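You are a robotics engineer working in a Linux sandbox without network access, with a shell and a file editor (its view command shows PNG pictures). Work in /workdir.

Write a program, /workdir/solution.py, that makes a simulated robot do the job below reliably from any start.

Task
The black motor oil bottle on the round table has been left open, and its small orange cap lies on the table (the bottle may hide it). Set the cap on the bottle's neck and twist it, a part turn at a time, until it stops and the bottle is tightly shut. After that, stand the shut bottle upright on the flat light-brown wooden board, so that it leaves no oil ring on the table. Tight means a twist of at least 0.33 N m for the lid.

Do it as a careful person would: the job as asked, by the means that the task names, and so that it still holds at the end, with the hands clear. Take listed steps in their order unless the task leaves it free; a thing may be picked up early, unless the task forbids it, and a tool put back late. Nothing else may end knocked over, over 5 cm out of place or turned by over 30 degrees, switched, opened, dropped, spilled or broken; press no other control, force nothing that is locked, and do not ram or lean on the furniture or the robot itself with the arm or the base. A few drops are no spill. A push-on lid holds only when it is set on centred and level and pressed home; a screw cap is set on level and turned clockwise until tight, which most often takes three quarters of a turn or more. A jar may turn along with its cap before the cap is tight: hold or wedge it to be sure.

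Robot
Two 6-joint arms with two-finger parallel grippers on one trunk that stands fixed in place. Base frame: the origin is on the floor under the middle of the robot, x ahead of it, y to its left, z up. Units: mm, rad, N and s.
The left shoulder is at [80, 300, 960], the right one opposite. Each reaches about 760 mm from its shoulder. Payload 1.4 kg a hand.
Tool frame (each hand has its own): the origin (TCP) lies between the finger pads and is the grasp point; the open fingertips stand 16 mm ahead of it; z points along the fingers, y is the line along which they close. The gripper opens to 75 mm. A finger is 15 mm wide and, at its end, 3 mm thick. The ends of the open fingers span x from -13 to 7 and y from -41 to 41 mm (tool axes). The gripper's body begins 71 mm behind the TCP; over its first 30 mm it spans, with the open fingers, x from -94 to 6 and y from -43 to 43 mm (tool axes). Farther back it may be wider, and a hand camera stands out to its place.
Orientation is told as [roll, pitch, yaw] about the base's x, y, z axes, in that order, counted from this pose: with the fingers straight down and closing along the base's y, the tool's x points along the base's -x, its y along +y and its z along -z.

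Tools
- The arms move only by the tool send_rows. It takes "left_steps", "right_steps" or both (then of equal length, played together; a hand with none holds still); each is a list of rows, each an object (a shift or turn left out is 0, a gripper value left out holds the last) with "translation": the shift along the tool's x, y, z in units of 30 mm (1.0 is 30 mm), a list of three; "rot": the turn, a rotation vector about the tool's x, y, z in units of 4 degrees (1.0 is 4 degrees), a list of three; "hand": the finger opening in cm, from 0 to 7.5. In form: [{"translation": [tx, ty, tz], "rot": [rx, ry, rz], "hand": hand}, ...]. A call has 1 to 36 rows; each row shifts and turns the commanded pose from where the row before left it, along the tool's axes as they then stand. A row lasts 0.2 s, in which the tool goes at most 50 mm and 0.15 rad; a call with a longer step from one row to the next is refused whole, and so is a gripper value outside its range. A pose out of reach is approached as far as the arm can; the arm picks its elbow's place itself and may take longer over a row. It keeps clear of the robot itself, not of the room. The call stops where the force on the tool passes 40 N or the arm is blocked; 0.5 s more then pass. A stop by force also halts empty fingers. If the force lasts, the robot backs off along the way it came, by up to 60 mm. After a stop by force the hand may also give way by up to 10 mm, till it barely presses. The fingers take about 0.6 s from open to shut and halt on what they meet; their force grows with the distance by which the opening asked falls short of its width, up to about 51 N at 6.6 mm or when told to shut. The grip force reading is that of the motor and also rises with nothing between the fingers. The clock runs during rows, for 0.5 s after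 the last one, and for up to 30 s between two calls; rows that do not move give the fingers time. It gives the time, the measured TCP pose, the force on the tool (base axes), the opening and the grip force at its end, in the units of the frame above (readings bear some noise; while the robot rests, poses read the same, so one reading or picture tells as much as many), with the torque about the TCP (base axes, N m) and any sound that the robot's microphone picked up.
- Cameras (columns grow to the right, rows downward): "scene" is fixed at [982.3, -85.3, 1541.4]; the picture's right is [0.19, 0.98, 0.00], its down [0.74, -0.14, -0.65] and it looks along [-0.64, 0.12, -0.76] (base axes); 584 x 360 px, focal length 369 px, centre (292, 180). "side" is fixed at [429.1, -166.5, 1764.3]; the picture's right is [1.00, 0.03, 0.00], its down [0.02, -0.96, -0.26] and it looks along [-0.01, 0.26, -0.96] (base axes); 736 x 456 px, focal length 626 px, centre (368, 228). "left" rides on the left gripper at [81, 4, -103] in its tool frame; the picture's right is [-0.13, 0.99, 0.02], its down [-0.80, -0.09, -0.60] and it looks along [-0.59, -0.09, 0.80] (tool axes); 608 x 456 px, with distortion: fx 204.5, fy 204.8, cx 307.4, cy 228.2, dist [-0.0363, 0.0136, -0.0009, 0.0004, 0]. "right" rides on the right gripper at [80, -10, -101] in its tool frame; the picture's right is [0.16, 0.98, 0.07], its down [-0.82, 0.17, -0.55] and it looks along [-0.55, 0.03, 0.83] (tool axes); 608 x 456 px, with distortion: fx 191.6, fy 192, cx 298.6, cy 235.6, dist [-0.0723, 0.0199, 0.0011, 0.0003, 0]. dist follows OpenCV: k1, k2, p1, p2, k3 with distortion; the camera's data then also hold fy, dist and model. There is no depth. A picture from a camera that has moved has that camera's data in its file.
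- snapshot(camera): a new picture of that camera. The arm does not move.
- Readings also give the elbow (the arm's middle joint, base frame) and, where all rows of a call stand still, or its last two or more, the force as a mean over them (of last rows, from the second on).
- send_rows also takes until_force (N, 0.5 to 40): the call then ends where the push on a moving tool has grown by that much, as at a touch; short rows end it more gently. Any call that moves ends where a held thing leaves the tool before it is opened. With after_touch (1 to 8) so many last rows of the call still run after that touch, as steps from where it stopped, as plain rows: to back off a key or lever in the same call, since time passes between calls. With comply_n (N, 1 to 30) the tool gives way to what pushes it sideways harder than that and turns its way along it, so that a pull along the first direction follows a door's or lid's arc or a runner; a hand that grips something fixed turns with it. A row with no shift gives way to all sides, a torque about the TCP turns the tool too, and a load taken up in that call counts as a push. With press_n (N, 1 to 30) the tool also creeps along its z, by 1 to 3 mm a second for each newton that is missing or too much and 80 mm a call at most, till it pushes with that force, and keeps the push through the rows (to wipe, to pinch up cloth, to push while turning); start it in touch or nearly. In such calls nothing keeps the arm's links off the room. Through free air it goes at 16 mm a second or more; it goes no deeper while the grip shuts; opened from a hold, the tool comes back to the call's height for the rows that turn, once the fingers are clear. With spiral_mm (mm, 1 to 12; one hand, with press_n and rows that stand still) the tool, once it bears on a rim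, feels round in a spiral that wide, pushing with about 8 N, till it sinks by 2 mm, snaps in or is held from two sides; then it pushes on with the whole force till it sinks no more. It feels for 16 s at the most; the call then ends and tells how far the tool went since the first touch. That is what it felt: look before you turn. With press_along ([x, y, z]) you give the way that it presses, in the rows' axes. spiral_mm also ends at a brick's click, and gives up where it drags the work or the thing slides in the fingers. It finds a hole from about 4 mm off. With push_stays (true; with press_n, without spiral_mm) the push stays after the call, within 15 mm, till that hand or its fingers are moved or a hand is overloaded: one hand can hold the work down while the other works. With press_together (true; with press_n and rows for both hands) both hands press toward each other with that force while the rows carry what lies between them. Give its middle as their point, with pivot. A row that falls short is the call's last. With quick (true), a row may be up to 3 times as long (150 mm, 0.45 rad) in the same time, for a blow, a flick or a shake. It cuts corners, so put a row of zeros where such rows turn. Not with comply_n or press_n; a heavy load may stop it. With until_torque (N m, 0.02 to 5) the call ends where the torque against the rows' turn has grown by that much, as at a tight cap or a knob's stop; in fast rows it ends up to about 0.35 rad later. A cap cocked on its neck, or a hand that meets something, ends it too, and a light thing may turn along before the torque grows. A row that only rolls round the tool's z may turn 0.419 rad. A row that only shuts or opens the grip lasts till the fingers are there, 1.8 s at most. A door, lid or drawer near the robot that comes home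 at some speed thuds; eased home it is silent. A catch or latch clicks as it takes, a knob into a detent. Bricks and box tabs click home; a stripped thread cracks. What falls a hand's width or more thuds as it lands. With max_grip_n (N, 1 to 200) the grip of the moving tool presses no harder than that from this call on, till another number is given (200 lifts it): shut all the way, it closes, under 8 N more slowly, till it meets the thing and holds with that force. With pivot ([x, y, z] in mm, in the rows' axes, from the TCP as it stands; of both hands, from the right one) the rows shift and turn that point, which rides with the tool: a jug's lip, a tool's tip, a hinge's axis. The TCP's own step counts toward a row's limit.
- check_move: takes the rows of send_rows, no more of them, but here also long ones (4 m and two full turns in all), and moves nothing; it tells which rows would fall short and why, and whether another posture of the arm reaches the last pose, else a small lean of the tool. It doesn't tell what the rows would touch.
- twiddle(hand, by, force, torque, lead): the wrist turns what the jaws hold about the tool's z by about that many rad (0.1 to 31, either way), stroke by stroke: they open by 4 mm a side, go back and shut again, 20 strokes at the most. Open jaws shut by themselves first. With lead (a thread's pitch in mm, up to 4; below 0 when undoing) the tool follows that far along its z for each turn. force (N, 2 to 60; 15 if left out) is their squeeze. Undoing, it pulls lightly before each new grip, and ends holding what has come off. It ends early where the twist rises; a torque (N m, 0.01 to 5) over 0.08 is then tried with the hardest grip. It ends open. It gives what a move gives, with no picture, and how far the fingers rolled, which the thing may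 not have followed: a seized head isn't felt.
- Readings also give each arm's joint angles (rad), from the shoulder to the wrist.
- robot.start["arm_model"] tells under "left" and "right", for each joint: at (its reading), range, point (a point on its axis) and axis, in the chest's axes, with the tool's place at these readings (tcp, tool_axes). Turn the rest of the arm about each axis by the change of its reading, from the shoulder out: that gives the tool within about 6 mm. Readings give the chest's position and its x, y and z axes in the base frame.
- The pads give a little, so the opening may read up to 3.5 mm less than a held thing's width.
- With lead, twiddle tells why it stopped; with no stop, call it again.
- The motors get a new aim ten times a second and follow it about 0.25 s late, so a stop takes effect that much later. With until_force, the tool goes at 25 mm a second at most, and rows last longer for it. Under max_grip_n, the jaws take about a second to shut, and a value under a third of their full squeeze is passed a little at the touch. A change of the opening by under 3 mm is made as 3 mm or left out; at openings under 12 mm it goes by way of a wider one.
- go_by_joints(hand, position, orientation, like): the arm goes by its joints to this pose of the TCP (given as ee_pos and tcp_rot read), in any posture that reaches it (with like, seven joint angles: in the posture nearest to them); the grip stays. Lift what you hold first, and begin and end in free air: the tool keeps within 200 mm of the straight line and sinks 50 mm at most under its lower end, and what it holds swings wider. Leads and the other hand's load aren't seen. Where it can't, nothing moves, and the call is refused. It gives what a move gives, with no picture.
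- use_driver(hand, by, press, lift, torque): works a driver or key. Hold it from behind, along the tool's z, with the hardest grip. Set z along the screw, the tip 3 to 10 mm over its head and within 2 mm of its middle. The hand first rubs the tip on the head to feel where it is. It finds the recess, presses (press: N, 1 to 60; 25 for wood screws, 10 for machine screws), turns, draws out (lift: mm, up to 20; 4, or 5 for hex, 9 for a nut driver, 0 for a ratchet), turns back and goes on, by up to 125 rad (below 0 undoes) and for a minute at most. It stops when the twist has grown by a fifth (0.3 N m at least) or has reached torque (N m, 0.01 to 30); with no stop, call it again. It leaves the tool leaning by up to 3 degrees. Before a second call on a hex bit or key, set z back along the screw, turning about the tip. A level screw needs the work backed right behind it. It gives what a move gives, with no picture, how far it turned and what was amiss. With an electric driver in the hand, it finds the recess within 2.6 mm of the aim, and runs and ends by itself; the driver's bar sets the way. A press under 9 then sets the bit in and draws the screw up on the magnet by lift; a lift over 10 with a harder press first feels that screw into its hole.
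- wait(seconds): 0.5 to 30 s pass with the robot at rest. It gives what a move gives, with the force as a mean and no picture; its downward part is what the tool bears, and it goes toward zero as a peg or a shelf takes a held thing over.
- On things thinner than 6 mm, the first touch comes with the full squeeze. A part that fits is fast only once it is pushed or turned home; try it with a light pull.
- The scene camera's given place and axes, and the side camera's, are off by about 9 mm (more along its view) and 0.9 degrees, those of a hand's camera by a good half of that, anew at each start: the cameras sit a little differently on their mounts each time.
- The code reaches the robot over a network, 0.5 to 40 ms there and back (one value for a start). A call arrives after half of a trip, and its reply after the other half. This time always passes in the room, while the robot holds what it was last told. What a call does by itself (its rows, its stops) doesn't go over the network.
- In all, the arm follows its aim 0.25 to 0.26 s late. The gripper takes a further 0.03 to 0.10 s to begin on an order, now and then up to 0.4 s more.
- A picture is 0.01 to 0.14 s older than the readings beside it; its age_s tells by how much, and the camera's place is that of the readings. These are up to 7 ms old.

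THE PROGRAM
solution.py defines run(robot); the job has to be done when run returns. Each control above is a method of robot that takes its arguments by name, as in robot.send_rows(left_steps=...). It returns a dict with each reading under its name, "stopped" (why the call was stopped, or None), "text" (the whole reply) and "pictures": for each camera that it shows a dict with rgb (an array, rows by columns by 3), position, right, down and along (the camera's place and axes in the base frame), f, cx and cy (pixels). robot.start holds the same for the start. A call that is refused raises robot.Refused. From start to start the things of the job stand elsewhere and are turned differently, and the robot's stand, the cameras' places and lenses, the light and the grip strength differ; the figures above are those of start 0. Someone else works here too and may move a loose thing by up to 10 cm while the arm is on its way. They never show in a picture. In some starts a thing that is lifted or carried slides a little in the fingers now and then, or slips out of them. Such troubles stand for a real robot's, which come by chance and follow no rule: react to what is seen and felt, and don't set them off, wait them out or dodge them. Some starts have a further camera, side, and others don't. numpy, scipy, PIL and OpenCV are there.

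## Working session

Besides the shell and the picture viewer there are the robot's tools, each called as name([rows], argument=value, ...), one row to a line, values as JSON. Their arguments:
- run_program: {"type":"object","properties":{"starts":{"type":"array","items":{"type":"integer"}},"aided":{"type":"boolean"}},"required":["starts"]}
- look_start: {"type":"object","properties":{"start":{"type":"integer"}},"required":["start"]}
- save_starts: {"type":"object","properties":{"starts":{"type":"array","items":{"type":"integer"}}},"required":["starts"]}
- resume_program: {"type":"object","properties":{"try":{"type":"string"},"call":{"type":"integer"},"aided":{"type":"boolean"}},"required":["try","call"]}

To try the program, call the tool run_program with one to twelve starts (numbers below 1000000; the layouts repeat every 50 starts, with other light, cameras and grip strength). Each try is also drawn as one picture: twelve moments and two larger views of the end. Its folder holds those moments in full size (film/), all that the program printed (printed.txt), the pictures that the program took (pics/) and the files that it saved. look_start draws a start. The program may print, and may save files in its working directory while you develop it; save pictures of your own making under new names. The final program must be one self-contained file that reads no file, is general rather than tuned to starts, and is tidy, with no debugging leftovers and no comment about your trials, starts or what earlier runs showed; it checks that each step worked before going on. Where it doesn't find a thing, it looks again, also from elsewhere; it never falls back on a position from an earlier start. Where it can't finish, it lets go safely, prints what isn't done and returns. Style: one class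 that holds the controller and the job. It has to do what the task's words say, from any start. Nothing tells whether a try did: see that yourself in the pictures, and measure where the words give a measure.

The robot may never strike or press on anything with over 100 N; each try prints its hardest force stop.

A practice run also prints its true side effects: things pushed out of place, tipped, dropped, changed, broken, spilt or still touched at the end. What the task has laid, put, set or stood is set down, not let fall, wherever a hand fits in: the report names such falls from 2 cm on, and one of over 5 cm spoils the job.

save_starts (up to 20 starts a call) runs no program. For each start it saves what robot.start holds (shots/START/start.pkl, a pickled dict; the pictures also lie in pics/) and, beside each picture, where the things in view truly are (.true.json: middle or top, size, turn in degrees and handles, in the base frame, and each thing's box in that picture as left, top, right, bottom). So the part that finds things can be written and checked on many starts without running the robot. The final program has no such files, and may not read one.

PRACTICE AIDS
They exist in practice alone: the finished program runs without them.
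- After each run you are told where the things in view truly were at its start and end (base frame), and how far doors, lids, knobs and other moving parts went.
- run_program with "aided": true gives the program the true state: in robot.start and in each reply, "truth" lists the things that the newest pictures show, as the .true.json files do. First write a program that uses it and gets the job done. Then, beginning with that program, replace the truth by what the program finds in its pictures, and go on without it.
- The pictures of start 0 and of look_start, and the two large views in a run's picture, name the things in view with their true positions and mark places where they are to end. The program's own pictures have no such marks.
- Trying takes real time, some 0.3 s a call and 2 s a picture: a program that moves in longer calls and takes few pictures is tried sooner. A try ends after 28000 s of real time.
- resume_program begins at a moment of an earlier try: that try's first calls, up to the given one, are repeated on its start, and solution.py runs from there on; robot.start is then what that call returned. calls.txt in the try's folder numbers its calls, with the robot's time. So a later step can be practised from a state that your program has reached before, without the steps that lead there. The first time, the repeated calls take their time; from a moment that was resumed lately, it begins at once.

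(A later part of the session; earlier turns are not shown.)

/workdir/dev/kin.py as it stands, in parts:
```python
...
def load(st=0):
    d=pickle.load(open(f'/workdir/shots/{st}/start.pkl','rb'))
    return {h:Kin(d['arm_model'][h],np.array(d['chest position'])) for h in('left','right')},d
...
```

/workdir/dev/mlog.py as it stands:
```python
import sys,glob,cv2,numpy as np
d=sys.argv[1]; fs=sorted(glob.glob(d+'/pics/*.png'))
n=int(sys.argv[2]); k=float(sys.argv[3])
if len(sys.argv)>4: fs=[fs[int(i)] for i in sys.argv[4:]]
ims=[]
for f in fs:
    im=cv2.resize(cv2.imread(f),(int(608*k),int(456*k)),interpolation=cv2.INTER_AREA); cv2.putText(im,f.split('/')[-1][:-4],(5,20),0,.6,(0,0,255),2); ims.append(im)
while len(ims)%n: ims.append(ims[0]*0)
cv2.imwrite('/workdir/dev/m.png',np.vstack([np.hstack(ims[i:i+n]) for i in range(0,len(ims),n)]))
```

View /workdir/dev/m.png

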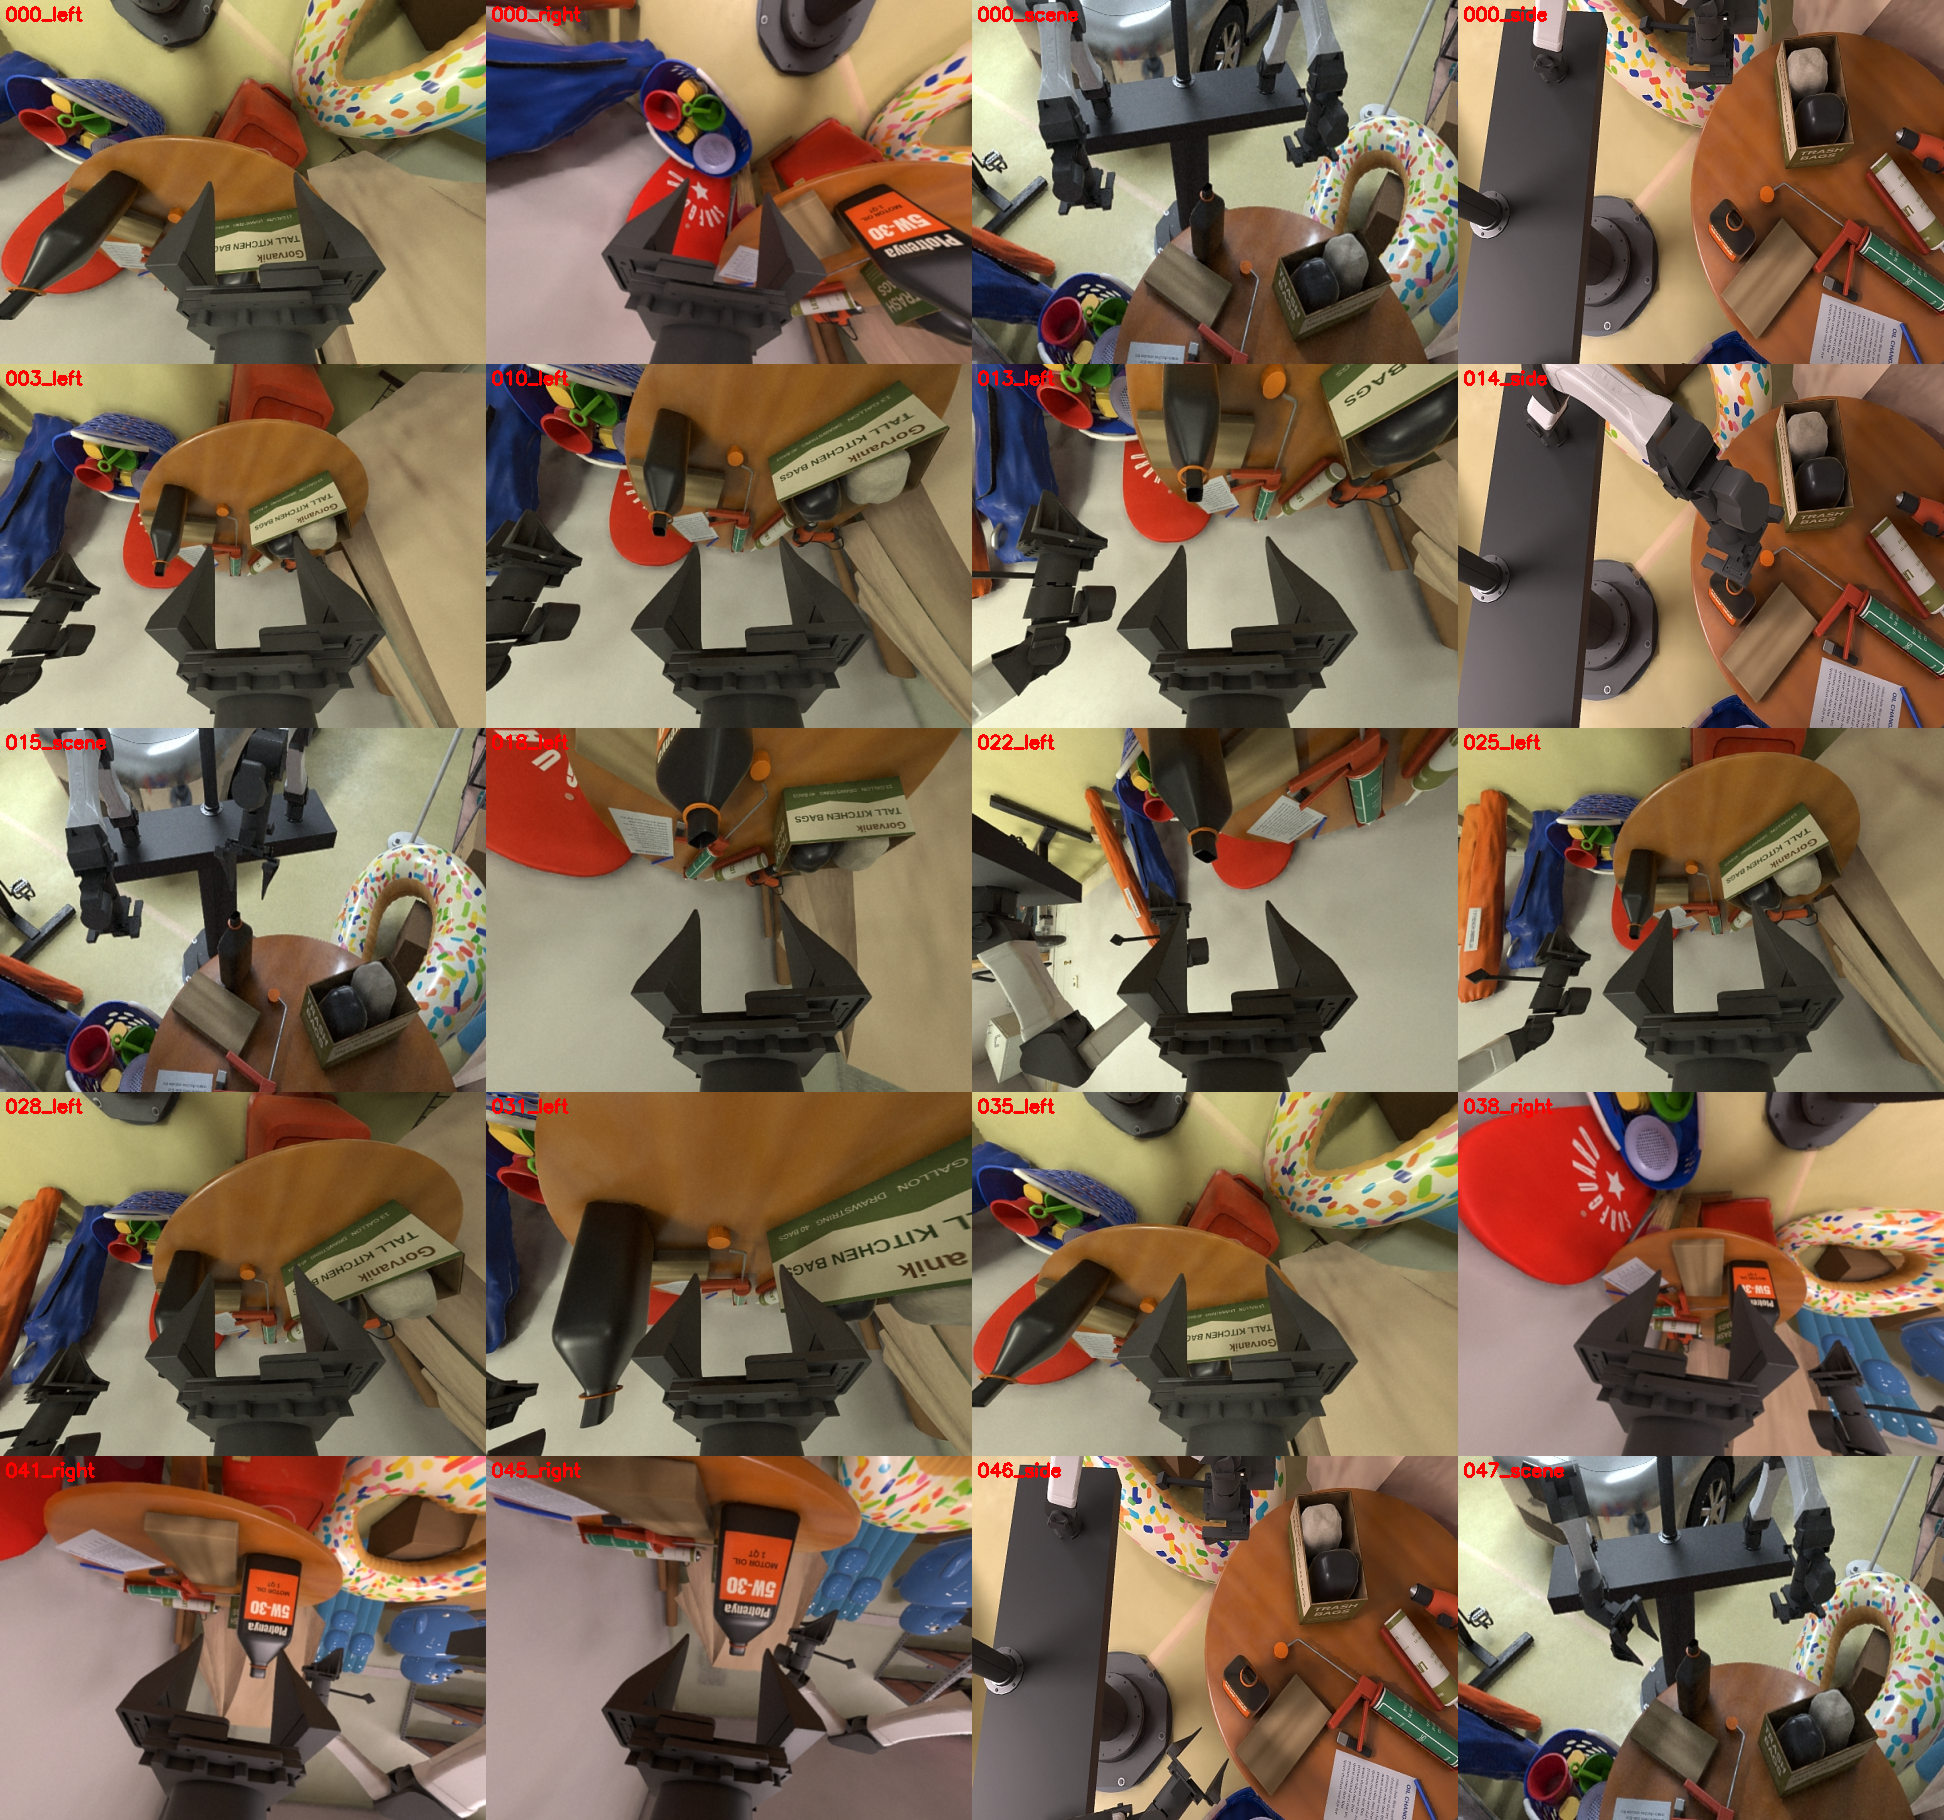

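```bash
cd /workdir && cat > dev/vis0.py <<'E'
import numpy as np, cv2, pickle
from scipy.spatial.transform import Rotation as Rot
def proj(p,X):
    R=np.array([p['right'],p['down'],p['along']]); c=(np.asarray(X)-p['position'])@R.T
    z=np.maximum(c[...,2],1); x=c[...,0]/z;y=c[...,1]/z
    k1,k2,p1,p2,k3=p.get('dist',np.zeros(5)); r2=x*x+y*y; g=1+k1*r2+k2*r2*r2+k3*r2**3
    return np.stack([p['f']*(x*g+2*p1*x*y+p2*(r2+2*x*x))+p['cx'],p.get('fy',p['f'])*(y*g+p1*(r2+2*y*y)+2*p2*x*y)+p['cy']],-1)
def circ(c,r,z,n=40):
    a=np.linspace(0,2*np.pi,n); return np.c_[c[0]+r*np.cos(a),c[1]+r*np.sin(a),np.full(n,z)]
def rect(t,z,sz=None):
    a=np.radians(t['yaw']); R=np.array([[np.cos(a),-np.sin(a)],[np.sin(a),np.cos(a)]])
    q=np.array([[1,1],[1,-1],[-1,-1],[-1,1],[1,1]])*np.array(sz or t['size'][:2])/2
    q=np.vstack([np.linspace(q[i],q[i+1],8) for i in range(4)])
    return np.c_[q@R.T+t['centre'][:2],np.full(len(q),z)]
def overlay(p,th,k=2):
    im=cv2.resize(p['rgb'][:,:,::-1],None,fx=k,fy=k,interpolation=cv2.INTER_CUBIC)
    L=[]
    for n in('teak step','rag box','motor oil bottle'):
        if n not in th: continue
        t=th[n]; z0,z1=t['foot_top_z']
        if n[0]=='m': L+=[rect(t,z0),rect(t,z0+150),rect(t,z1,(30,18)),circ(t['centre'],18,z1-28)]
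        else: L+=[rect(t,z0),rect(t,z1)]
    if 'lid' in th:
        t=th['lid']; L+=[circ(t['centre'],18,z) for z in t['foot_top_z']]
    for l in L: cv2.polylines(im,[np.round(np.clip(proj(p,l),-5000,5000)*k*16).astype(np.int32)],False,(0,255,0),1,cv2.LINE_AA,4)
    return im
if __name__=='__main__':
    log=pickle.load(open('/workdir/runs/003_start0/log.pkl','rb'))
    th={t['name']:t for t in log[0]['truth']}
    ps=[p for r in log for c,p in r['pictures'].items() if c in('left','right')]
    ims=[overlay(ps[i],th,1) for i in (2,3,5,8,9,11,12,13,0)]
    cv2.imwrite('/workdir/dev/m.png',np.vstack([np.hstack(ims[i:i+3])[:340] for i in (0,3,6)]))
E
python3 dev/vis0.py
```

```text
(no output)
```

View /workdir/dev/m.png

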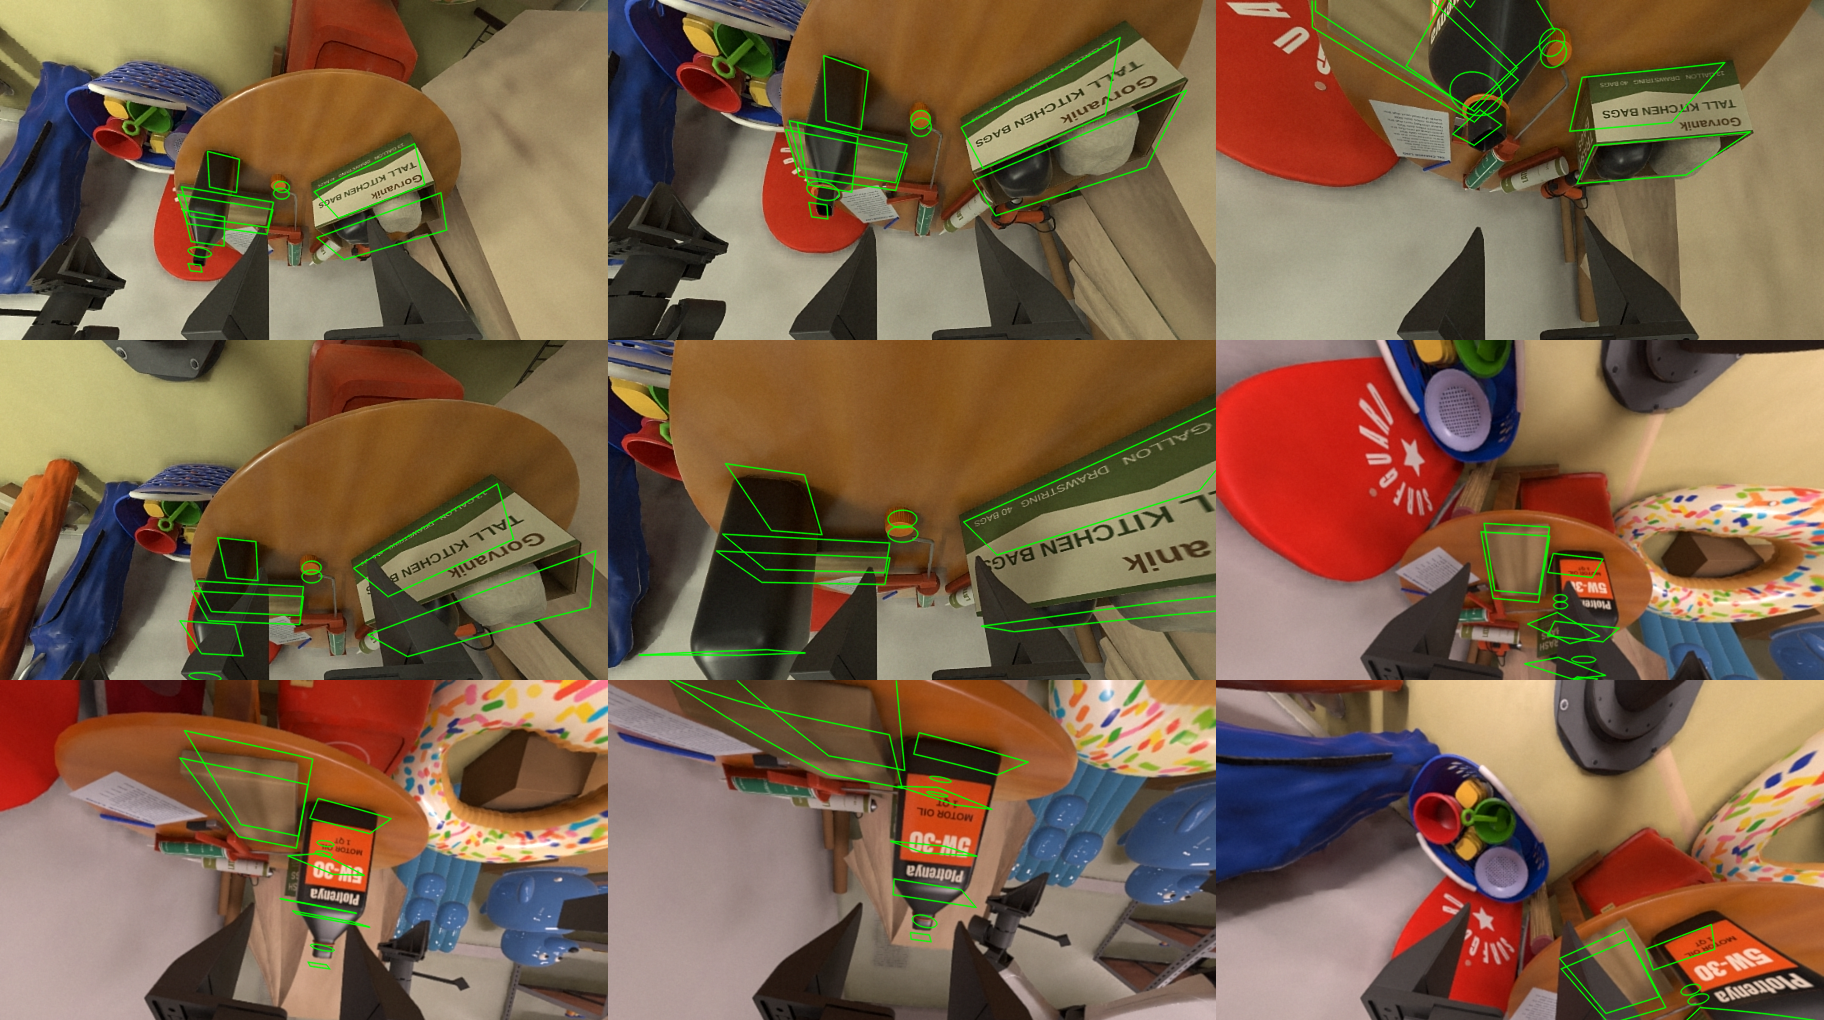

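```bash
cd /workdir && cat > dev/xlib.py <<'E'
import numpy as np, pickle, time
from scipy.spatial.transform import Rotation as Rot
np.set_printoptions(precision=2,suppress=True,linewidth=200)
DOWN=np.diag([-1.,1.,-1.]); Z=np.array([0,0,1.])
def rv(v): return Rot.from_rotvec(v).as_matrix()
def tool_R(h,t): return rv([0,0,np.radians(h)])@rv([0,-np.radians(t),0])@DOWN
def pose(r,h): return np.array(r[h+'_ee_pos']),Rot.from_euler('xyz',r[h+'_tcp_rot']).as_matrix()@DOWN
def rows(p0,R0,p1,R1,step=30,ang=.1):
    w=Rot.from_matrix(R0.T@R1).as_rotvec()
    n=int(max(1,np.ceil(max(np.linalg.norm(p1-p0)/step,np.linalg.norm(w)/ang))))
    return [dict(translation=((R0@rv(w*i/n)).T@(p1-p0)/n/30).tolist(),rot=(np.degrees(w/n)/4).tolist()) for i in range(n)]
class X:
    def __init__(s,robot):
        s.rb=robot; s.r=robot.start; s.cmd={h:pose(s.r,h) for h in('left','right')}; s.log=[s.r]; s.th={}; s.upd(s.r)
    def upd(s,r):
        for t in r.get('truth') or []: s.th[t['name']]=t
    def show(s,h,tag):
        r=s.r; a,B=pose(r,h); p,R=s.cmd[h]
        extra=[l for l in r['text'].split('\n') if not l.startswith(('left_','right_','chest','t:','left joints','right joints'))]
        print(f"{tag} t={r['t']} {h} {a} e={a-p} {np.degrees(Rot.from_matrix(B@R.T).as_rotvec())} F={r[h+'_ft_force']} M={r[h+'_moment']} w={r[h+'_gripper_width']} g={r[h+'_grasp_force']}",r['stopped'] or '',*extra)
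        print('      ',*[(n[:3],t['centre'],t.get('yaw'),t.get('tilt')) for n,t in s.th.items() if n in('lid','motor oil bottle')])
    def go(s,h,p=None,R=None,step=30,ang=.1,tag='go',**kw):
        p=s.cmd[h][0] if p is None else np.array(p,float); R=s.cmd[h][1] if R is None else R
        s.r=s.rb.send_rows(**{h+'_steps':rows(*s.cmd[h],p,R,step,ang)},**kw); s.cmd[h]=(p,R); s.upd(s.r)
        if tag: s.show(h,tag)
        if s.r['stopped']: s.cmd[h]=pose(s.r,h)
        return s.r
    def by(s,h,d,**kw): return s.go(h,s.cmd[h][0]+d,**kw)
    def servo(s,h,p,R,n=2,**kw):
        p=np.array(p,float); s.go(h,p,R,tag='',**kw)
        for i in range(n): s.by(h,p-pose(s.r,h)[0],tag='servo' if i==n-1 else '')
    def grip(s,h,w,**kw):
        s.r=s.rb.send_rows(**{h+'_steps':[dict(hand=w/10),{}]},**kw); s.upd(s.r); s.show(h,'grip')
    def snap(s,*cams):
        for c in cams:
            r=s.rb.snapshot(camera=c); s.upd(r); r['state']={k:v for k,v in s.r.items() if k!='pictures'}; s.log.append(r)
    def c(s,n): return np.array(s.th[{'b':'motor oil bottle','l':'lid','t':'teak step'}[n]]['centre'])
    def save(s): pickle.dump(s.log,open('log.pkl','wb'))
E
cat dev/xlib.py - > solution.py <<'E'
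def run(robot):
    x=X(robot); b=x.c('b'); l=x.c('l'); z0=x.th['lid']['foot_top_z'][0]; yaw=x.th['motor oil bottle']['yaw']
    R=tool_R(yaw,80); d=np.array([np.cos(np.radians(yaw)),np.sin(np.radians(yaw)),0])
    g=np.r_[b[:2],z0+125]-5*d
    x.go('right',[340,-150,900],tool_R(yaw+20,60))
    x.servo('right',g-90*d,R); x.snap('right')
    x.go('right',x.cmd['right'][0]+90*d,step=8); x.snap('right')
    x.grip('right',0); x.snap('right','scene')
    hd=np.degrees(np.arctan2(l[1]-300,l[0]-60)); RL=tool_R(hd,35); dl=np.array([np.cos(np.radians(hd)),np.sin(np.radians(hd)),0])
    gp=np.r_[l[:2],z0+21]-4*dl
    x.grip('left',60)
    x.servo('left',gp-RL[:,2]*90,RL); x.snap('left')
    x.servo('left',gp-RL[:,2]*30,RL); x.snap('left')
    x.servo('left',gp,RL,step=8); x.snap('left')
    x.grip('left',0,max_grip_n=20); x.snap('left')
    x.by('left',-30*dl+2*Z,step=8)
    x.by('left',240*Z); x.snap('left')
    for i in range(3):
        x.by('left',np.r_[x.c('b')[:2],z0+223+11+15]-x.c('l'),step=15); x.snap('left')
    x.snap('right','scene','side')
    x.save()
E
```

```text
(no output)
```

run_program(starts=[37], aided=true)

```text
start 37: the program ran to its end; ended at 29 s after 37 calls; force stops 0; side effects: table oil is still touched; table oil/cap is still touched; picture: runs/004_start37/film.png
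truly, at the start (base frame, mm): motor oil bottle middle [443.0, 10.0, 839.0], turned 21.0 degrees; teak step middle [533.0, -95.0, 740.0], turned 44.0 degrees; rag bundle middle [636.0, 304.0, 811.0]; rag box middle [649.0, 257.0, 789.0], turned -86.0 degrees; trash bag roll middle [657.0, 210.0, 802.0], turned -86.0 degrees; lid middle [546.0, 78.0, 739.0], turned -42.0 degrees; service leaflet middle [736.0, -225.0, 728.0], its own corners [[662.0, -128.0, 728.0], [619.0, -261.0, 728.0], [809.0, -323.0, 728.0], [852.0, -190.0, 728.0]], 100% lying open; chuck key middle [703.0, -121.0, 736.0], turned 154.0 degrees; red caulk gun trigger middle [722.0, -85.0, 758.0], turned to -0.0 degrees (shut 0.0, open 24.0); red caulk gun rod middle [681.0, 26.0, 758.0], slid to -0.0 (shut 0.0, open 160.0)
truly, at the end (base frame, mm): motor oil bottle middle [443.0, 10.0, 839.0], turned 22.0 degrees; teak step middle [533.0, -95.0, 740.0], turned 44.0 degrees; lid middle [443.0, 11.0, 977.0], turned -42.0 degrees; red caulk gun rod middle [681.0, 26.0, 758.0], slid to -0.0 (shut 0.0, open 160.0); trash bag roll middle [657.0, 210.0, 802.0], turned -86.0 degrees; red caulk gun trigger middle [722.0, -85.0, 758.0], turned to -0.0 degrees (shut 0.0, open 24.0); chuck key middle [703.0, -121.0, 736.0], turned 154.0 degrees; rag box middle [649.0, 257.0, 789.0], turned -86.0 degrees; red caulk gun middle [801.0, -105.0, 758.0], turned -34.0 degrees; rag bundle middle [636.0, 304.0, 811.0]; service leaflet middle [736.0, -225.0, 728.0], its own corners [[662.0, -128.0, 728.0], [619.0, -261.0, 728.0], [809.0, -323.0, 728.0], [852.0, -190.0, 728.0]], 100% lying open; silicone tube middle [884.0, -108.0, 757.0], turned 56.0 degrees; caulk tube middle [896.0, 20.0, 782.0], turned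 36.0 degrees
truly, parts that move: red caulk gun trigger turns from 0 (shut) to 24 (open) degrees: -0 at the start, -0 to -0 on the way, -0 at the end; red caulk gun rod slides from 0 (shut) to 160 (open) mm: -0 at the start, -0 to -0 on the way, -0 at the end
ot', [443.0, 10.0, 839.0], 21.0, 0) ('lid', [546.0, 78.0, 739.0], -42.0, 0)
grip t=10.1 right [437.1  12.4 857.2] e=[-1.55  2.28  4.2 ] [ 0.61 -0.55  0.17] F=[-2.0, -0.9, 2.9] M=[-0.02, 0.02, -0.06] w=63.1 g=51.5 
       ('mot', [443.0, 10.0, 839.0], 21.0, 0) ('lid', [546.0, 78.0, 739.0], -42.0, 0)
grip t=11.2 left [397.2 301.3 885.4] e=[0.  0.3 0. ] [ 0.   -0.    0.11] F=[-0.4, -0.3, -1.5] M=[-0.01, 0.03, -0.03] w=60.0 g=0.1 
       ('mot', [443.0, 10.0, 839.0], 21.0, 0) ('lid', [546.0, 78.0, 739.0], -42.0, 0)
servo t=14.8 left [496.  100.9 823.3] e=[ 2.08 -0.33  6.73] [-0.45 -0.43  0.44] F=[0.4, 0.8, 0.6] M=[-0.02, 0.06, 0.0] w=60.0 g=0.1 
       ('mot', [443.0, 10.0, 839.0], 21.0, 0) ('lid', [546.0, 78.0, 739.0], -42.0, 0)
servo t=17.1 left [528.1  86.1 773.7] e=[-1.43  1.27  2.68] [-0.17  0.07  0.24] F=[-6.4, 3.3, 2.1] M=[-0.02, 0.01, 0.0] w=60.0 g=0.0 
       ('mot', [443.0, 10.0, 839.0], 22.0, 0) ('lid', [546.0, 78.0, 739.0], -42.0, 0)
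servo t=19.8 left [544.1  78.3 749.1] e=[-1.18  0.01  3.3 ] [-0.2   0.02  0.24] F=[-7.7, 4.2, 3.5] M=[-0.1, -0.02, -0.02] w=60.0 g=0.1 
       ('mot', [443.0, 10.0, 839.0], 22.0, 0) ('lid', [546.0, 78.0, 739.0], -42.0, 0)
grip t=22.0 left [546.7  78.1 749.9] e=[ 1.42 -0.19  4.1 ] [-0.13 -0.51  0.04] F=[-3.3, 1.4, 2.0] M=[-0.02, 0.0, -0.04] w=34.9 g=19.2 
       ('mot', [443.0, 10.0, 839.0], 22.0, 0) ('lid', [548.0, 83.0, 739.0], -42.0, 0)
go t=23.3 left [525.6  87.5 750.5] e=[ 7.6  -3.25  2.7 ] [-0.54 -1.4   0.04] F=[5.5, -1.7, 0.3] M=[0.03, 0.14, -0.03] w=34.9 g=19.4 
       ('mot', [443.0, 10.0, 839.0], 22.0, 0) ('lid', [527.0, 92.0, 739.0], -42.0, 1)
go t=25.4 left [516.6  91.9 975.9] e=[ -1.4    1.15 -11.9 ] [ 0.68  1.25 -0.31] F=[-0.8, 0.9, -4.0] M=[-0.02, -0.1, -0.05] w=34.9 g=19.7 
       ('mot', [443.0, 10.0, 839.0], 22.0, 0) ('lid', [516.0, 94.0, 964.0], -42.0, 2)
go t=27.5 left [446.5   6.4 993.1] e=[ 1.5  -0.35 -7.7 ] [ 0.5   0.64 -0.19] F=[3.6, -2.6, -1.0] M=[-0.06, -0.05, -0.07] w=34.9 g=18.8 
       ('mot', [443.0, 10.0, 839.0], 22.0, 0) ('lid', [446.0, 8.0, 979.0], -42.0, 2)
go t=28.2 left [443.5   8.6 993.6] e=[ 1.5  -0.15 -5.2 ] [ 0.5   0.64 -0.19] F=[7.2, -4.5, 2.4] M=[0.01, 0.08, -0.1] w=34.9 g=19.4 
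       ('mot', [443.0, 10.0, 839.0], 22.0, 0) ('lid', [443.0, 10.0, 979.0], -42.0, 2)
go t=29.0 left [442.9   8.8 991.3] e=[ 0.9   0.05 -5.5 ] [ 0.56  0.87 -0.39] F=[5.2, -3.2, 2.1] M=[0.02, 0.09, -0.07] w=34.9 g=19.3 
       ('mot', [443.0, 10.0, 839.0], 22.0, 0) ('lid', [443.0, 11.0, 977.0], -42.0, 2)
```

```bash
cd /workdir && python3 dev/mlog.py runs/004_start37 3 0.9 4 6 9 10 12 16 17 18 19; cat dev/xlib.py - > solution.py <<'E'
def run(robot):
    x=X(robot)
    for i in range(9):
        x.by('left',-4*Z)
        if i in(2,4,8): x.snap('left')
    x.snap('scene')
    x.save()
E
```

```text
Traceback (most recent call last):
  File "/workdir/dev/mlog.py", line 4, in <module>
    if len(sys.argv)>4: fs=[fs[int(i)] for i in sys.argv[4:]]
                            ~~^^^^^^^^
IndexError: list index out of range
```

View /workdir/dev/m.png

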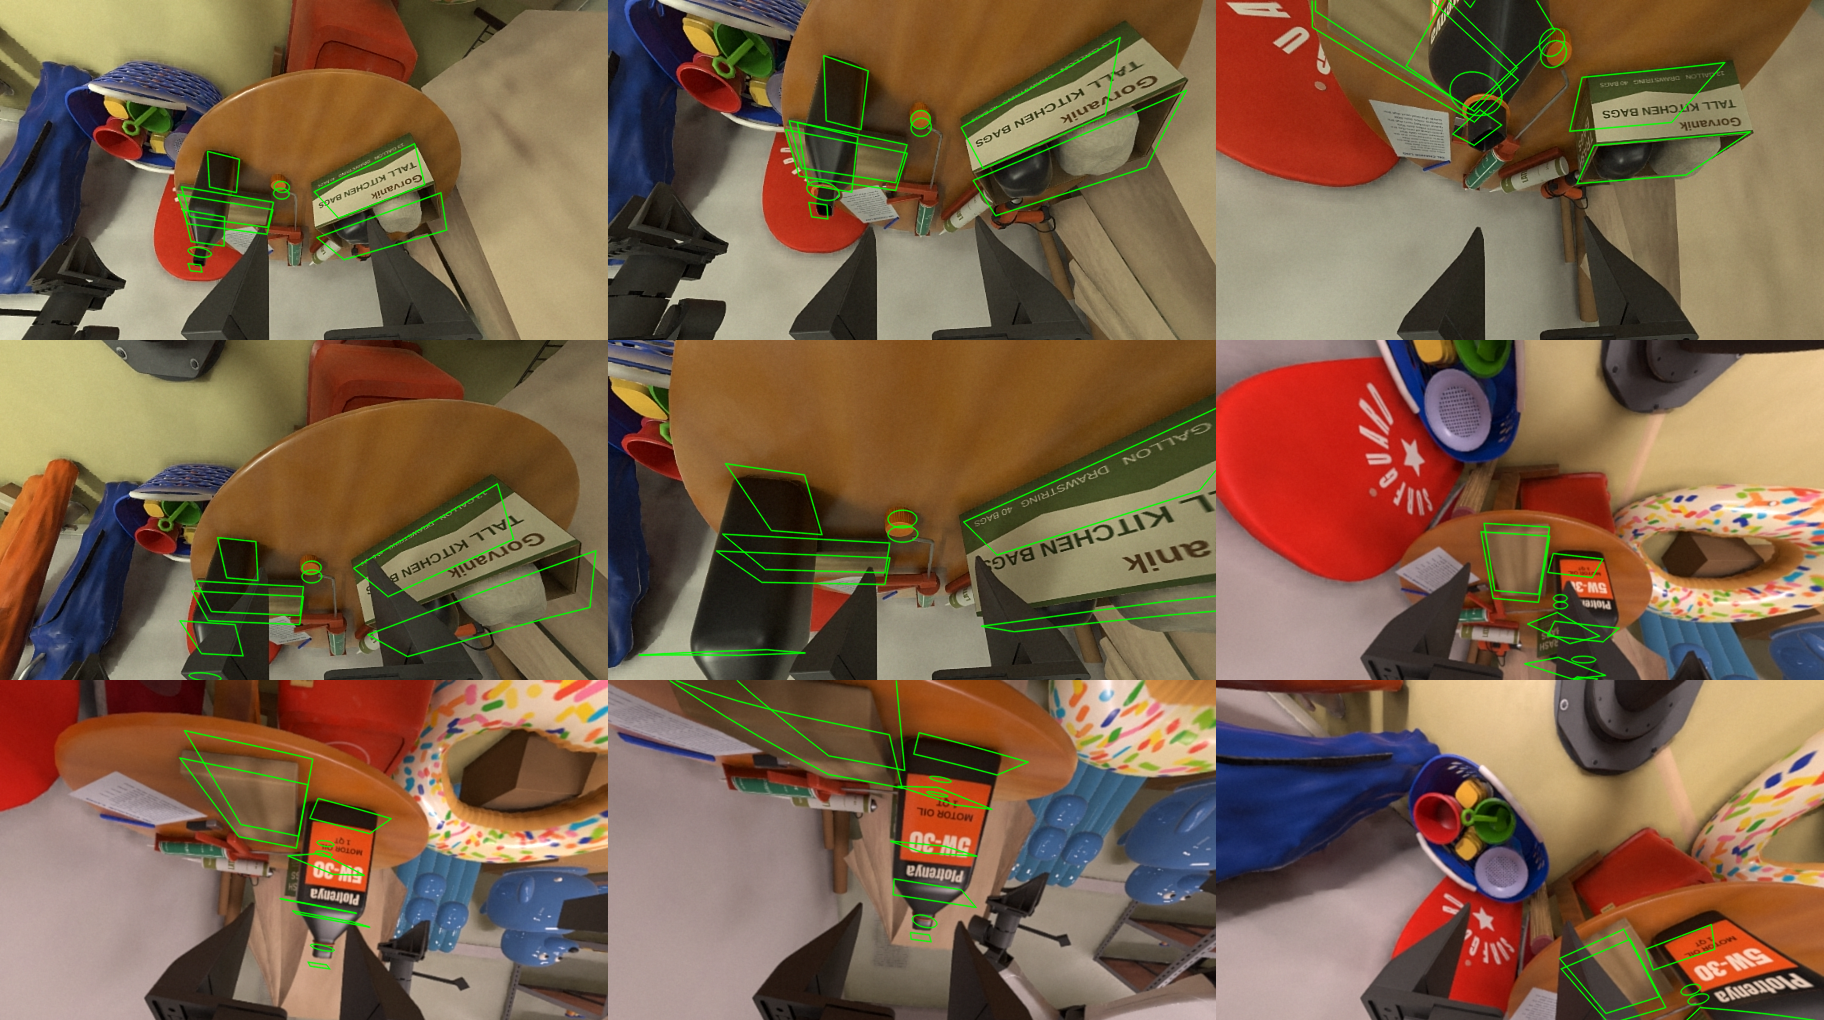

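resume_program(try="004_start37", call=37, aided=true)

```text
start 37: the program ran to its end; ended at 35 s after 13 calls; force stops 0; side effects: table oil is still touched; table oil/cap is still touched; picture: runs/005_start37/film.png
truly, at the start (base frame, mm): motor oil bottle middle [443.0, 10.0, 839.0], turned 21.0 degrees; teak step middle [533.0, -95.0, 740.0], turned 44.0 degrees; rag bundle middle [636.0, 304.0, 811.0]; rag box middle [649.0, 257.0, 789.0], turned -86.0 degrees; trash bag roll middle [657.0, 210.0, 802.0], turned -86.0 degrees; lid middle [546.0, 78.0, 739.0], turned -42.0 degrees; service leaflet middle [736.0, -225.0, 728.0], its own corners [[662.0, -128.0, 728.0], [619.0, -261.0, 728.0], [809.0, -323.0, 728.0], [852.0, -190.0, 728.0]], 100% lying open; chuck key middle [703.0, -121.0, 736.0], turned 154.0 degrees; red caulk gun trigger middle [722.0, -85.0, 758.0], turned to -0.0 degrees (shut 0.0, open 24.0); red caulk gun rod middle [681.0, 26.0, 758.0], slid to -0.0 (shut 0.0, open 160.0)
truly, at the end (base frame, mm): motor oil bottle middle [443.0, 10.0, 839.0], turned 22.0 degrees; teak step middle [533.0, -95.0, 740.0], turned 44.0 degrees; lid middle [443.0, 10.0, 946.0], turned -42.0 degrees; red caulk gun rod middle [681.0, 26.0, 758.0], slid to -0.0 (shut 0.0, open 160.0); trash bag roll middle [657.0, 210.0, 802.0], turned -86.0 degrees; red caulk gun trigger middle [722.0, -85.0, 758.0], turned to -0.0 degrees (shut 0.0, open 24.0); chuck key middle [703.0, -121.0, 736.0], turned 154.0 degrees; rag box middle [649.0, 257.0, 789.0], turned -86.0 degrees; red caulk gun middle [801.0, -105.0, 758.0], turned -34.0 degrees; rag bundle middle [636.0, 304.0, 811.0]; service leaflet middle [736.0, -225.0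, 728.0], its own corners [[662.0, -128.0, 728.0], [619.0, -261.0, 728.0], [809.0, -323.0, 728.0], [852.0, -190.0, 728.0]], 100% lying open; silicone tube middle [884.0, -108.0, 757.0], turned 56.0 degrees; caulk tube middle [896.0, 20.0, 782.0], turned 36.0 degrees
truly, parts that move: red caulk gun trigger turns from 0 (shut) to 24 (open) degrees: -0 at the start, -0 to -0 on the way, -0 at the end; red caulk gun rod slides from 0 (shut) to 160 (open) mm: -0 at the start, -0 to -0 on the way, -0 at the end
go t=29.8 left [442.4   9.7 986.5] e=[-0.6  0.8 -0.9] [0.14 0.19 0.03] F=[-0.5, 0.7, -0.5] M=[0.03, 0.01, -0.03] w=34.9 g=19.7 
       ('mot', [443.0, 10.0, 839.0], 22.0, 0) ('lid', [442.0, 11.0, 973.0], -42.0, 2)
go t=30.5 left [442.5   8.7 983. ] e=[-0.5 -0.2 -0.4] [ 0.09  0.08 -0.03] F=[5.4, -3.1, 1.7] M=[0.01, 0.04, -0.07] w=34.9 g=19.4 
       ('mot', [443.0, 10.0, 839.0], 22.0, 0) ('lid', [442.0, 11.0, 969.0], -42.0, 2)
go t=31.2 left [442.8   9.  979.8] e=[-0.2  0.1  0.4] [0.09 0.08 0.15] F=[4.3, -4.0, 1.4] M=[0.06, 0.06, -0.04] w=34.9 g=19.5 
       ('mot', [443.0, 10.0, 839.0], 22.0, 0) ('lid', [442.0, 11.0, 966.0], -42.0, 2)
go t=31.9 left [442.9   8.8 976. ] e=[-0.1 -0.1  0.6] [-0.02  0.07  0.08] F=[6.0, -3.8, 2.5] M=[0.04, 0.04, -0.05] w=34.9 g=19.5 
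       ('mot', [443.0, 10.0, 839.0], 22.0, 0) ('lid', [443.0, 10.0, 962.0], -42.0, 2)
go t=32.6 left [443.4   8.4 972.3] e=[ 0.4 -0.5  0.9] [-0.16 -0.24  0.03] F=[6.4, -5.1, 2.4] M=[0.09, 0.06, -0.05] w=34.9 g=19.5 
       ('mot', [443.0, 10.0, 839.0], 22.0, 0) ('lid', [443.0, 10.0, 958.0], -42.0, 2)
go t=33.3 left [443.5   8.4 968.3] e=[ 0.5 -0.5  0.9] [-0.16 -0.24  0.03] F=[3.5, -3.9, 0.9] M=[0.01, 0.04, -0.02] w=34.9 g=19.1 
       ('mot', [443.0, 10.0, 839.0], 22.0, 0) ('lid', [443.0, 10.0, 954.0], -42.0, 2)
go t=34.0 left [443.3   8.4 964.6] e=[ 0.3 -0.5  1.2] [-0.16 -0.24  0.03] F=[3.9, -4.3, 1.8] M=[-0.01, 0.01, -0.05] w=34.9 g=19.7 
       ('mot', [443.0, 10.0, 839.0], 22.0, 0) ('lid', [443.0, 10.0, 951.0], -42.0, 2)
go t=34.7 left [443.7   8.7 960.2] e=[ 0.7 -0.2  0.8] [-0.14 -0.31  0.17] F=[4.5, -4.9, 4.1] M=[-0.14, -0.05, -0.03] w=35.0 g=20.2 
       ('mot', [443.0, 10.0, 839.0], 22.0, 0) ('lid', [443.0, 10.0, 946.0], -42.0, 0)
go t=35.4 left [443.7   8.4 960. ] e=[ 0.7 -0.5  4.6] [-0.23 -0.27  0.11] F=[5.1, -4.2, 3.4] M=[0.07, -0.01, 0.0] w=34.9 g=19.4 
       ('mot', [443.0, 10.0, 839.0], 22.0, 0) ('lid', [443.0, 10.0, 946.0], -42.0, 0)
```

```bash
cd /workdir && python3 dev/mlog.py runs/004_start37 3 0.9 4 6 9 10 11 15 16 17 18; cat dev/xlib.py - > solution.py <<'E'
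def run(robot):
    x=X(robot)
    x.by('left',-40*Z,step=5)
    c=x.cmd['left'][0].copy()
    def hd():
        z=x.cmd['left'][1][:,2]; return np.degrees(np.arctan2(z[1],z[0]))
    def sweep(h1,tag='turn'):
        x.go('left',c,rv([0,0,np.radians(h1-hd())])@x.cmd['left'][1],ang=.08,tag=tag)
    for h in(-45,-80): sweep(h)
    for k in range(4):
        x.grip('left',55); c[2]+=7; sweep(10,'back'); x.snap('left'); c[2]-=7
        x.grip('left',0,max_grip_n=20)
        for h in(-35,-80): sweep(h)
    x.snap('left','scene')
    x.save()
E
```

```text
(no output)
```

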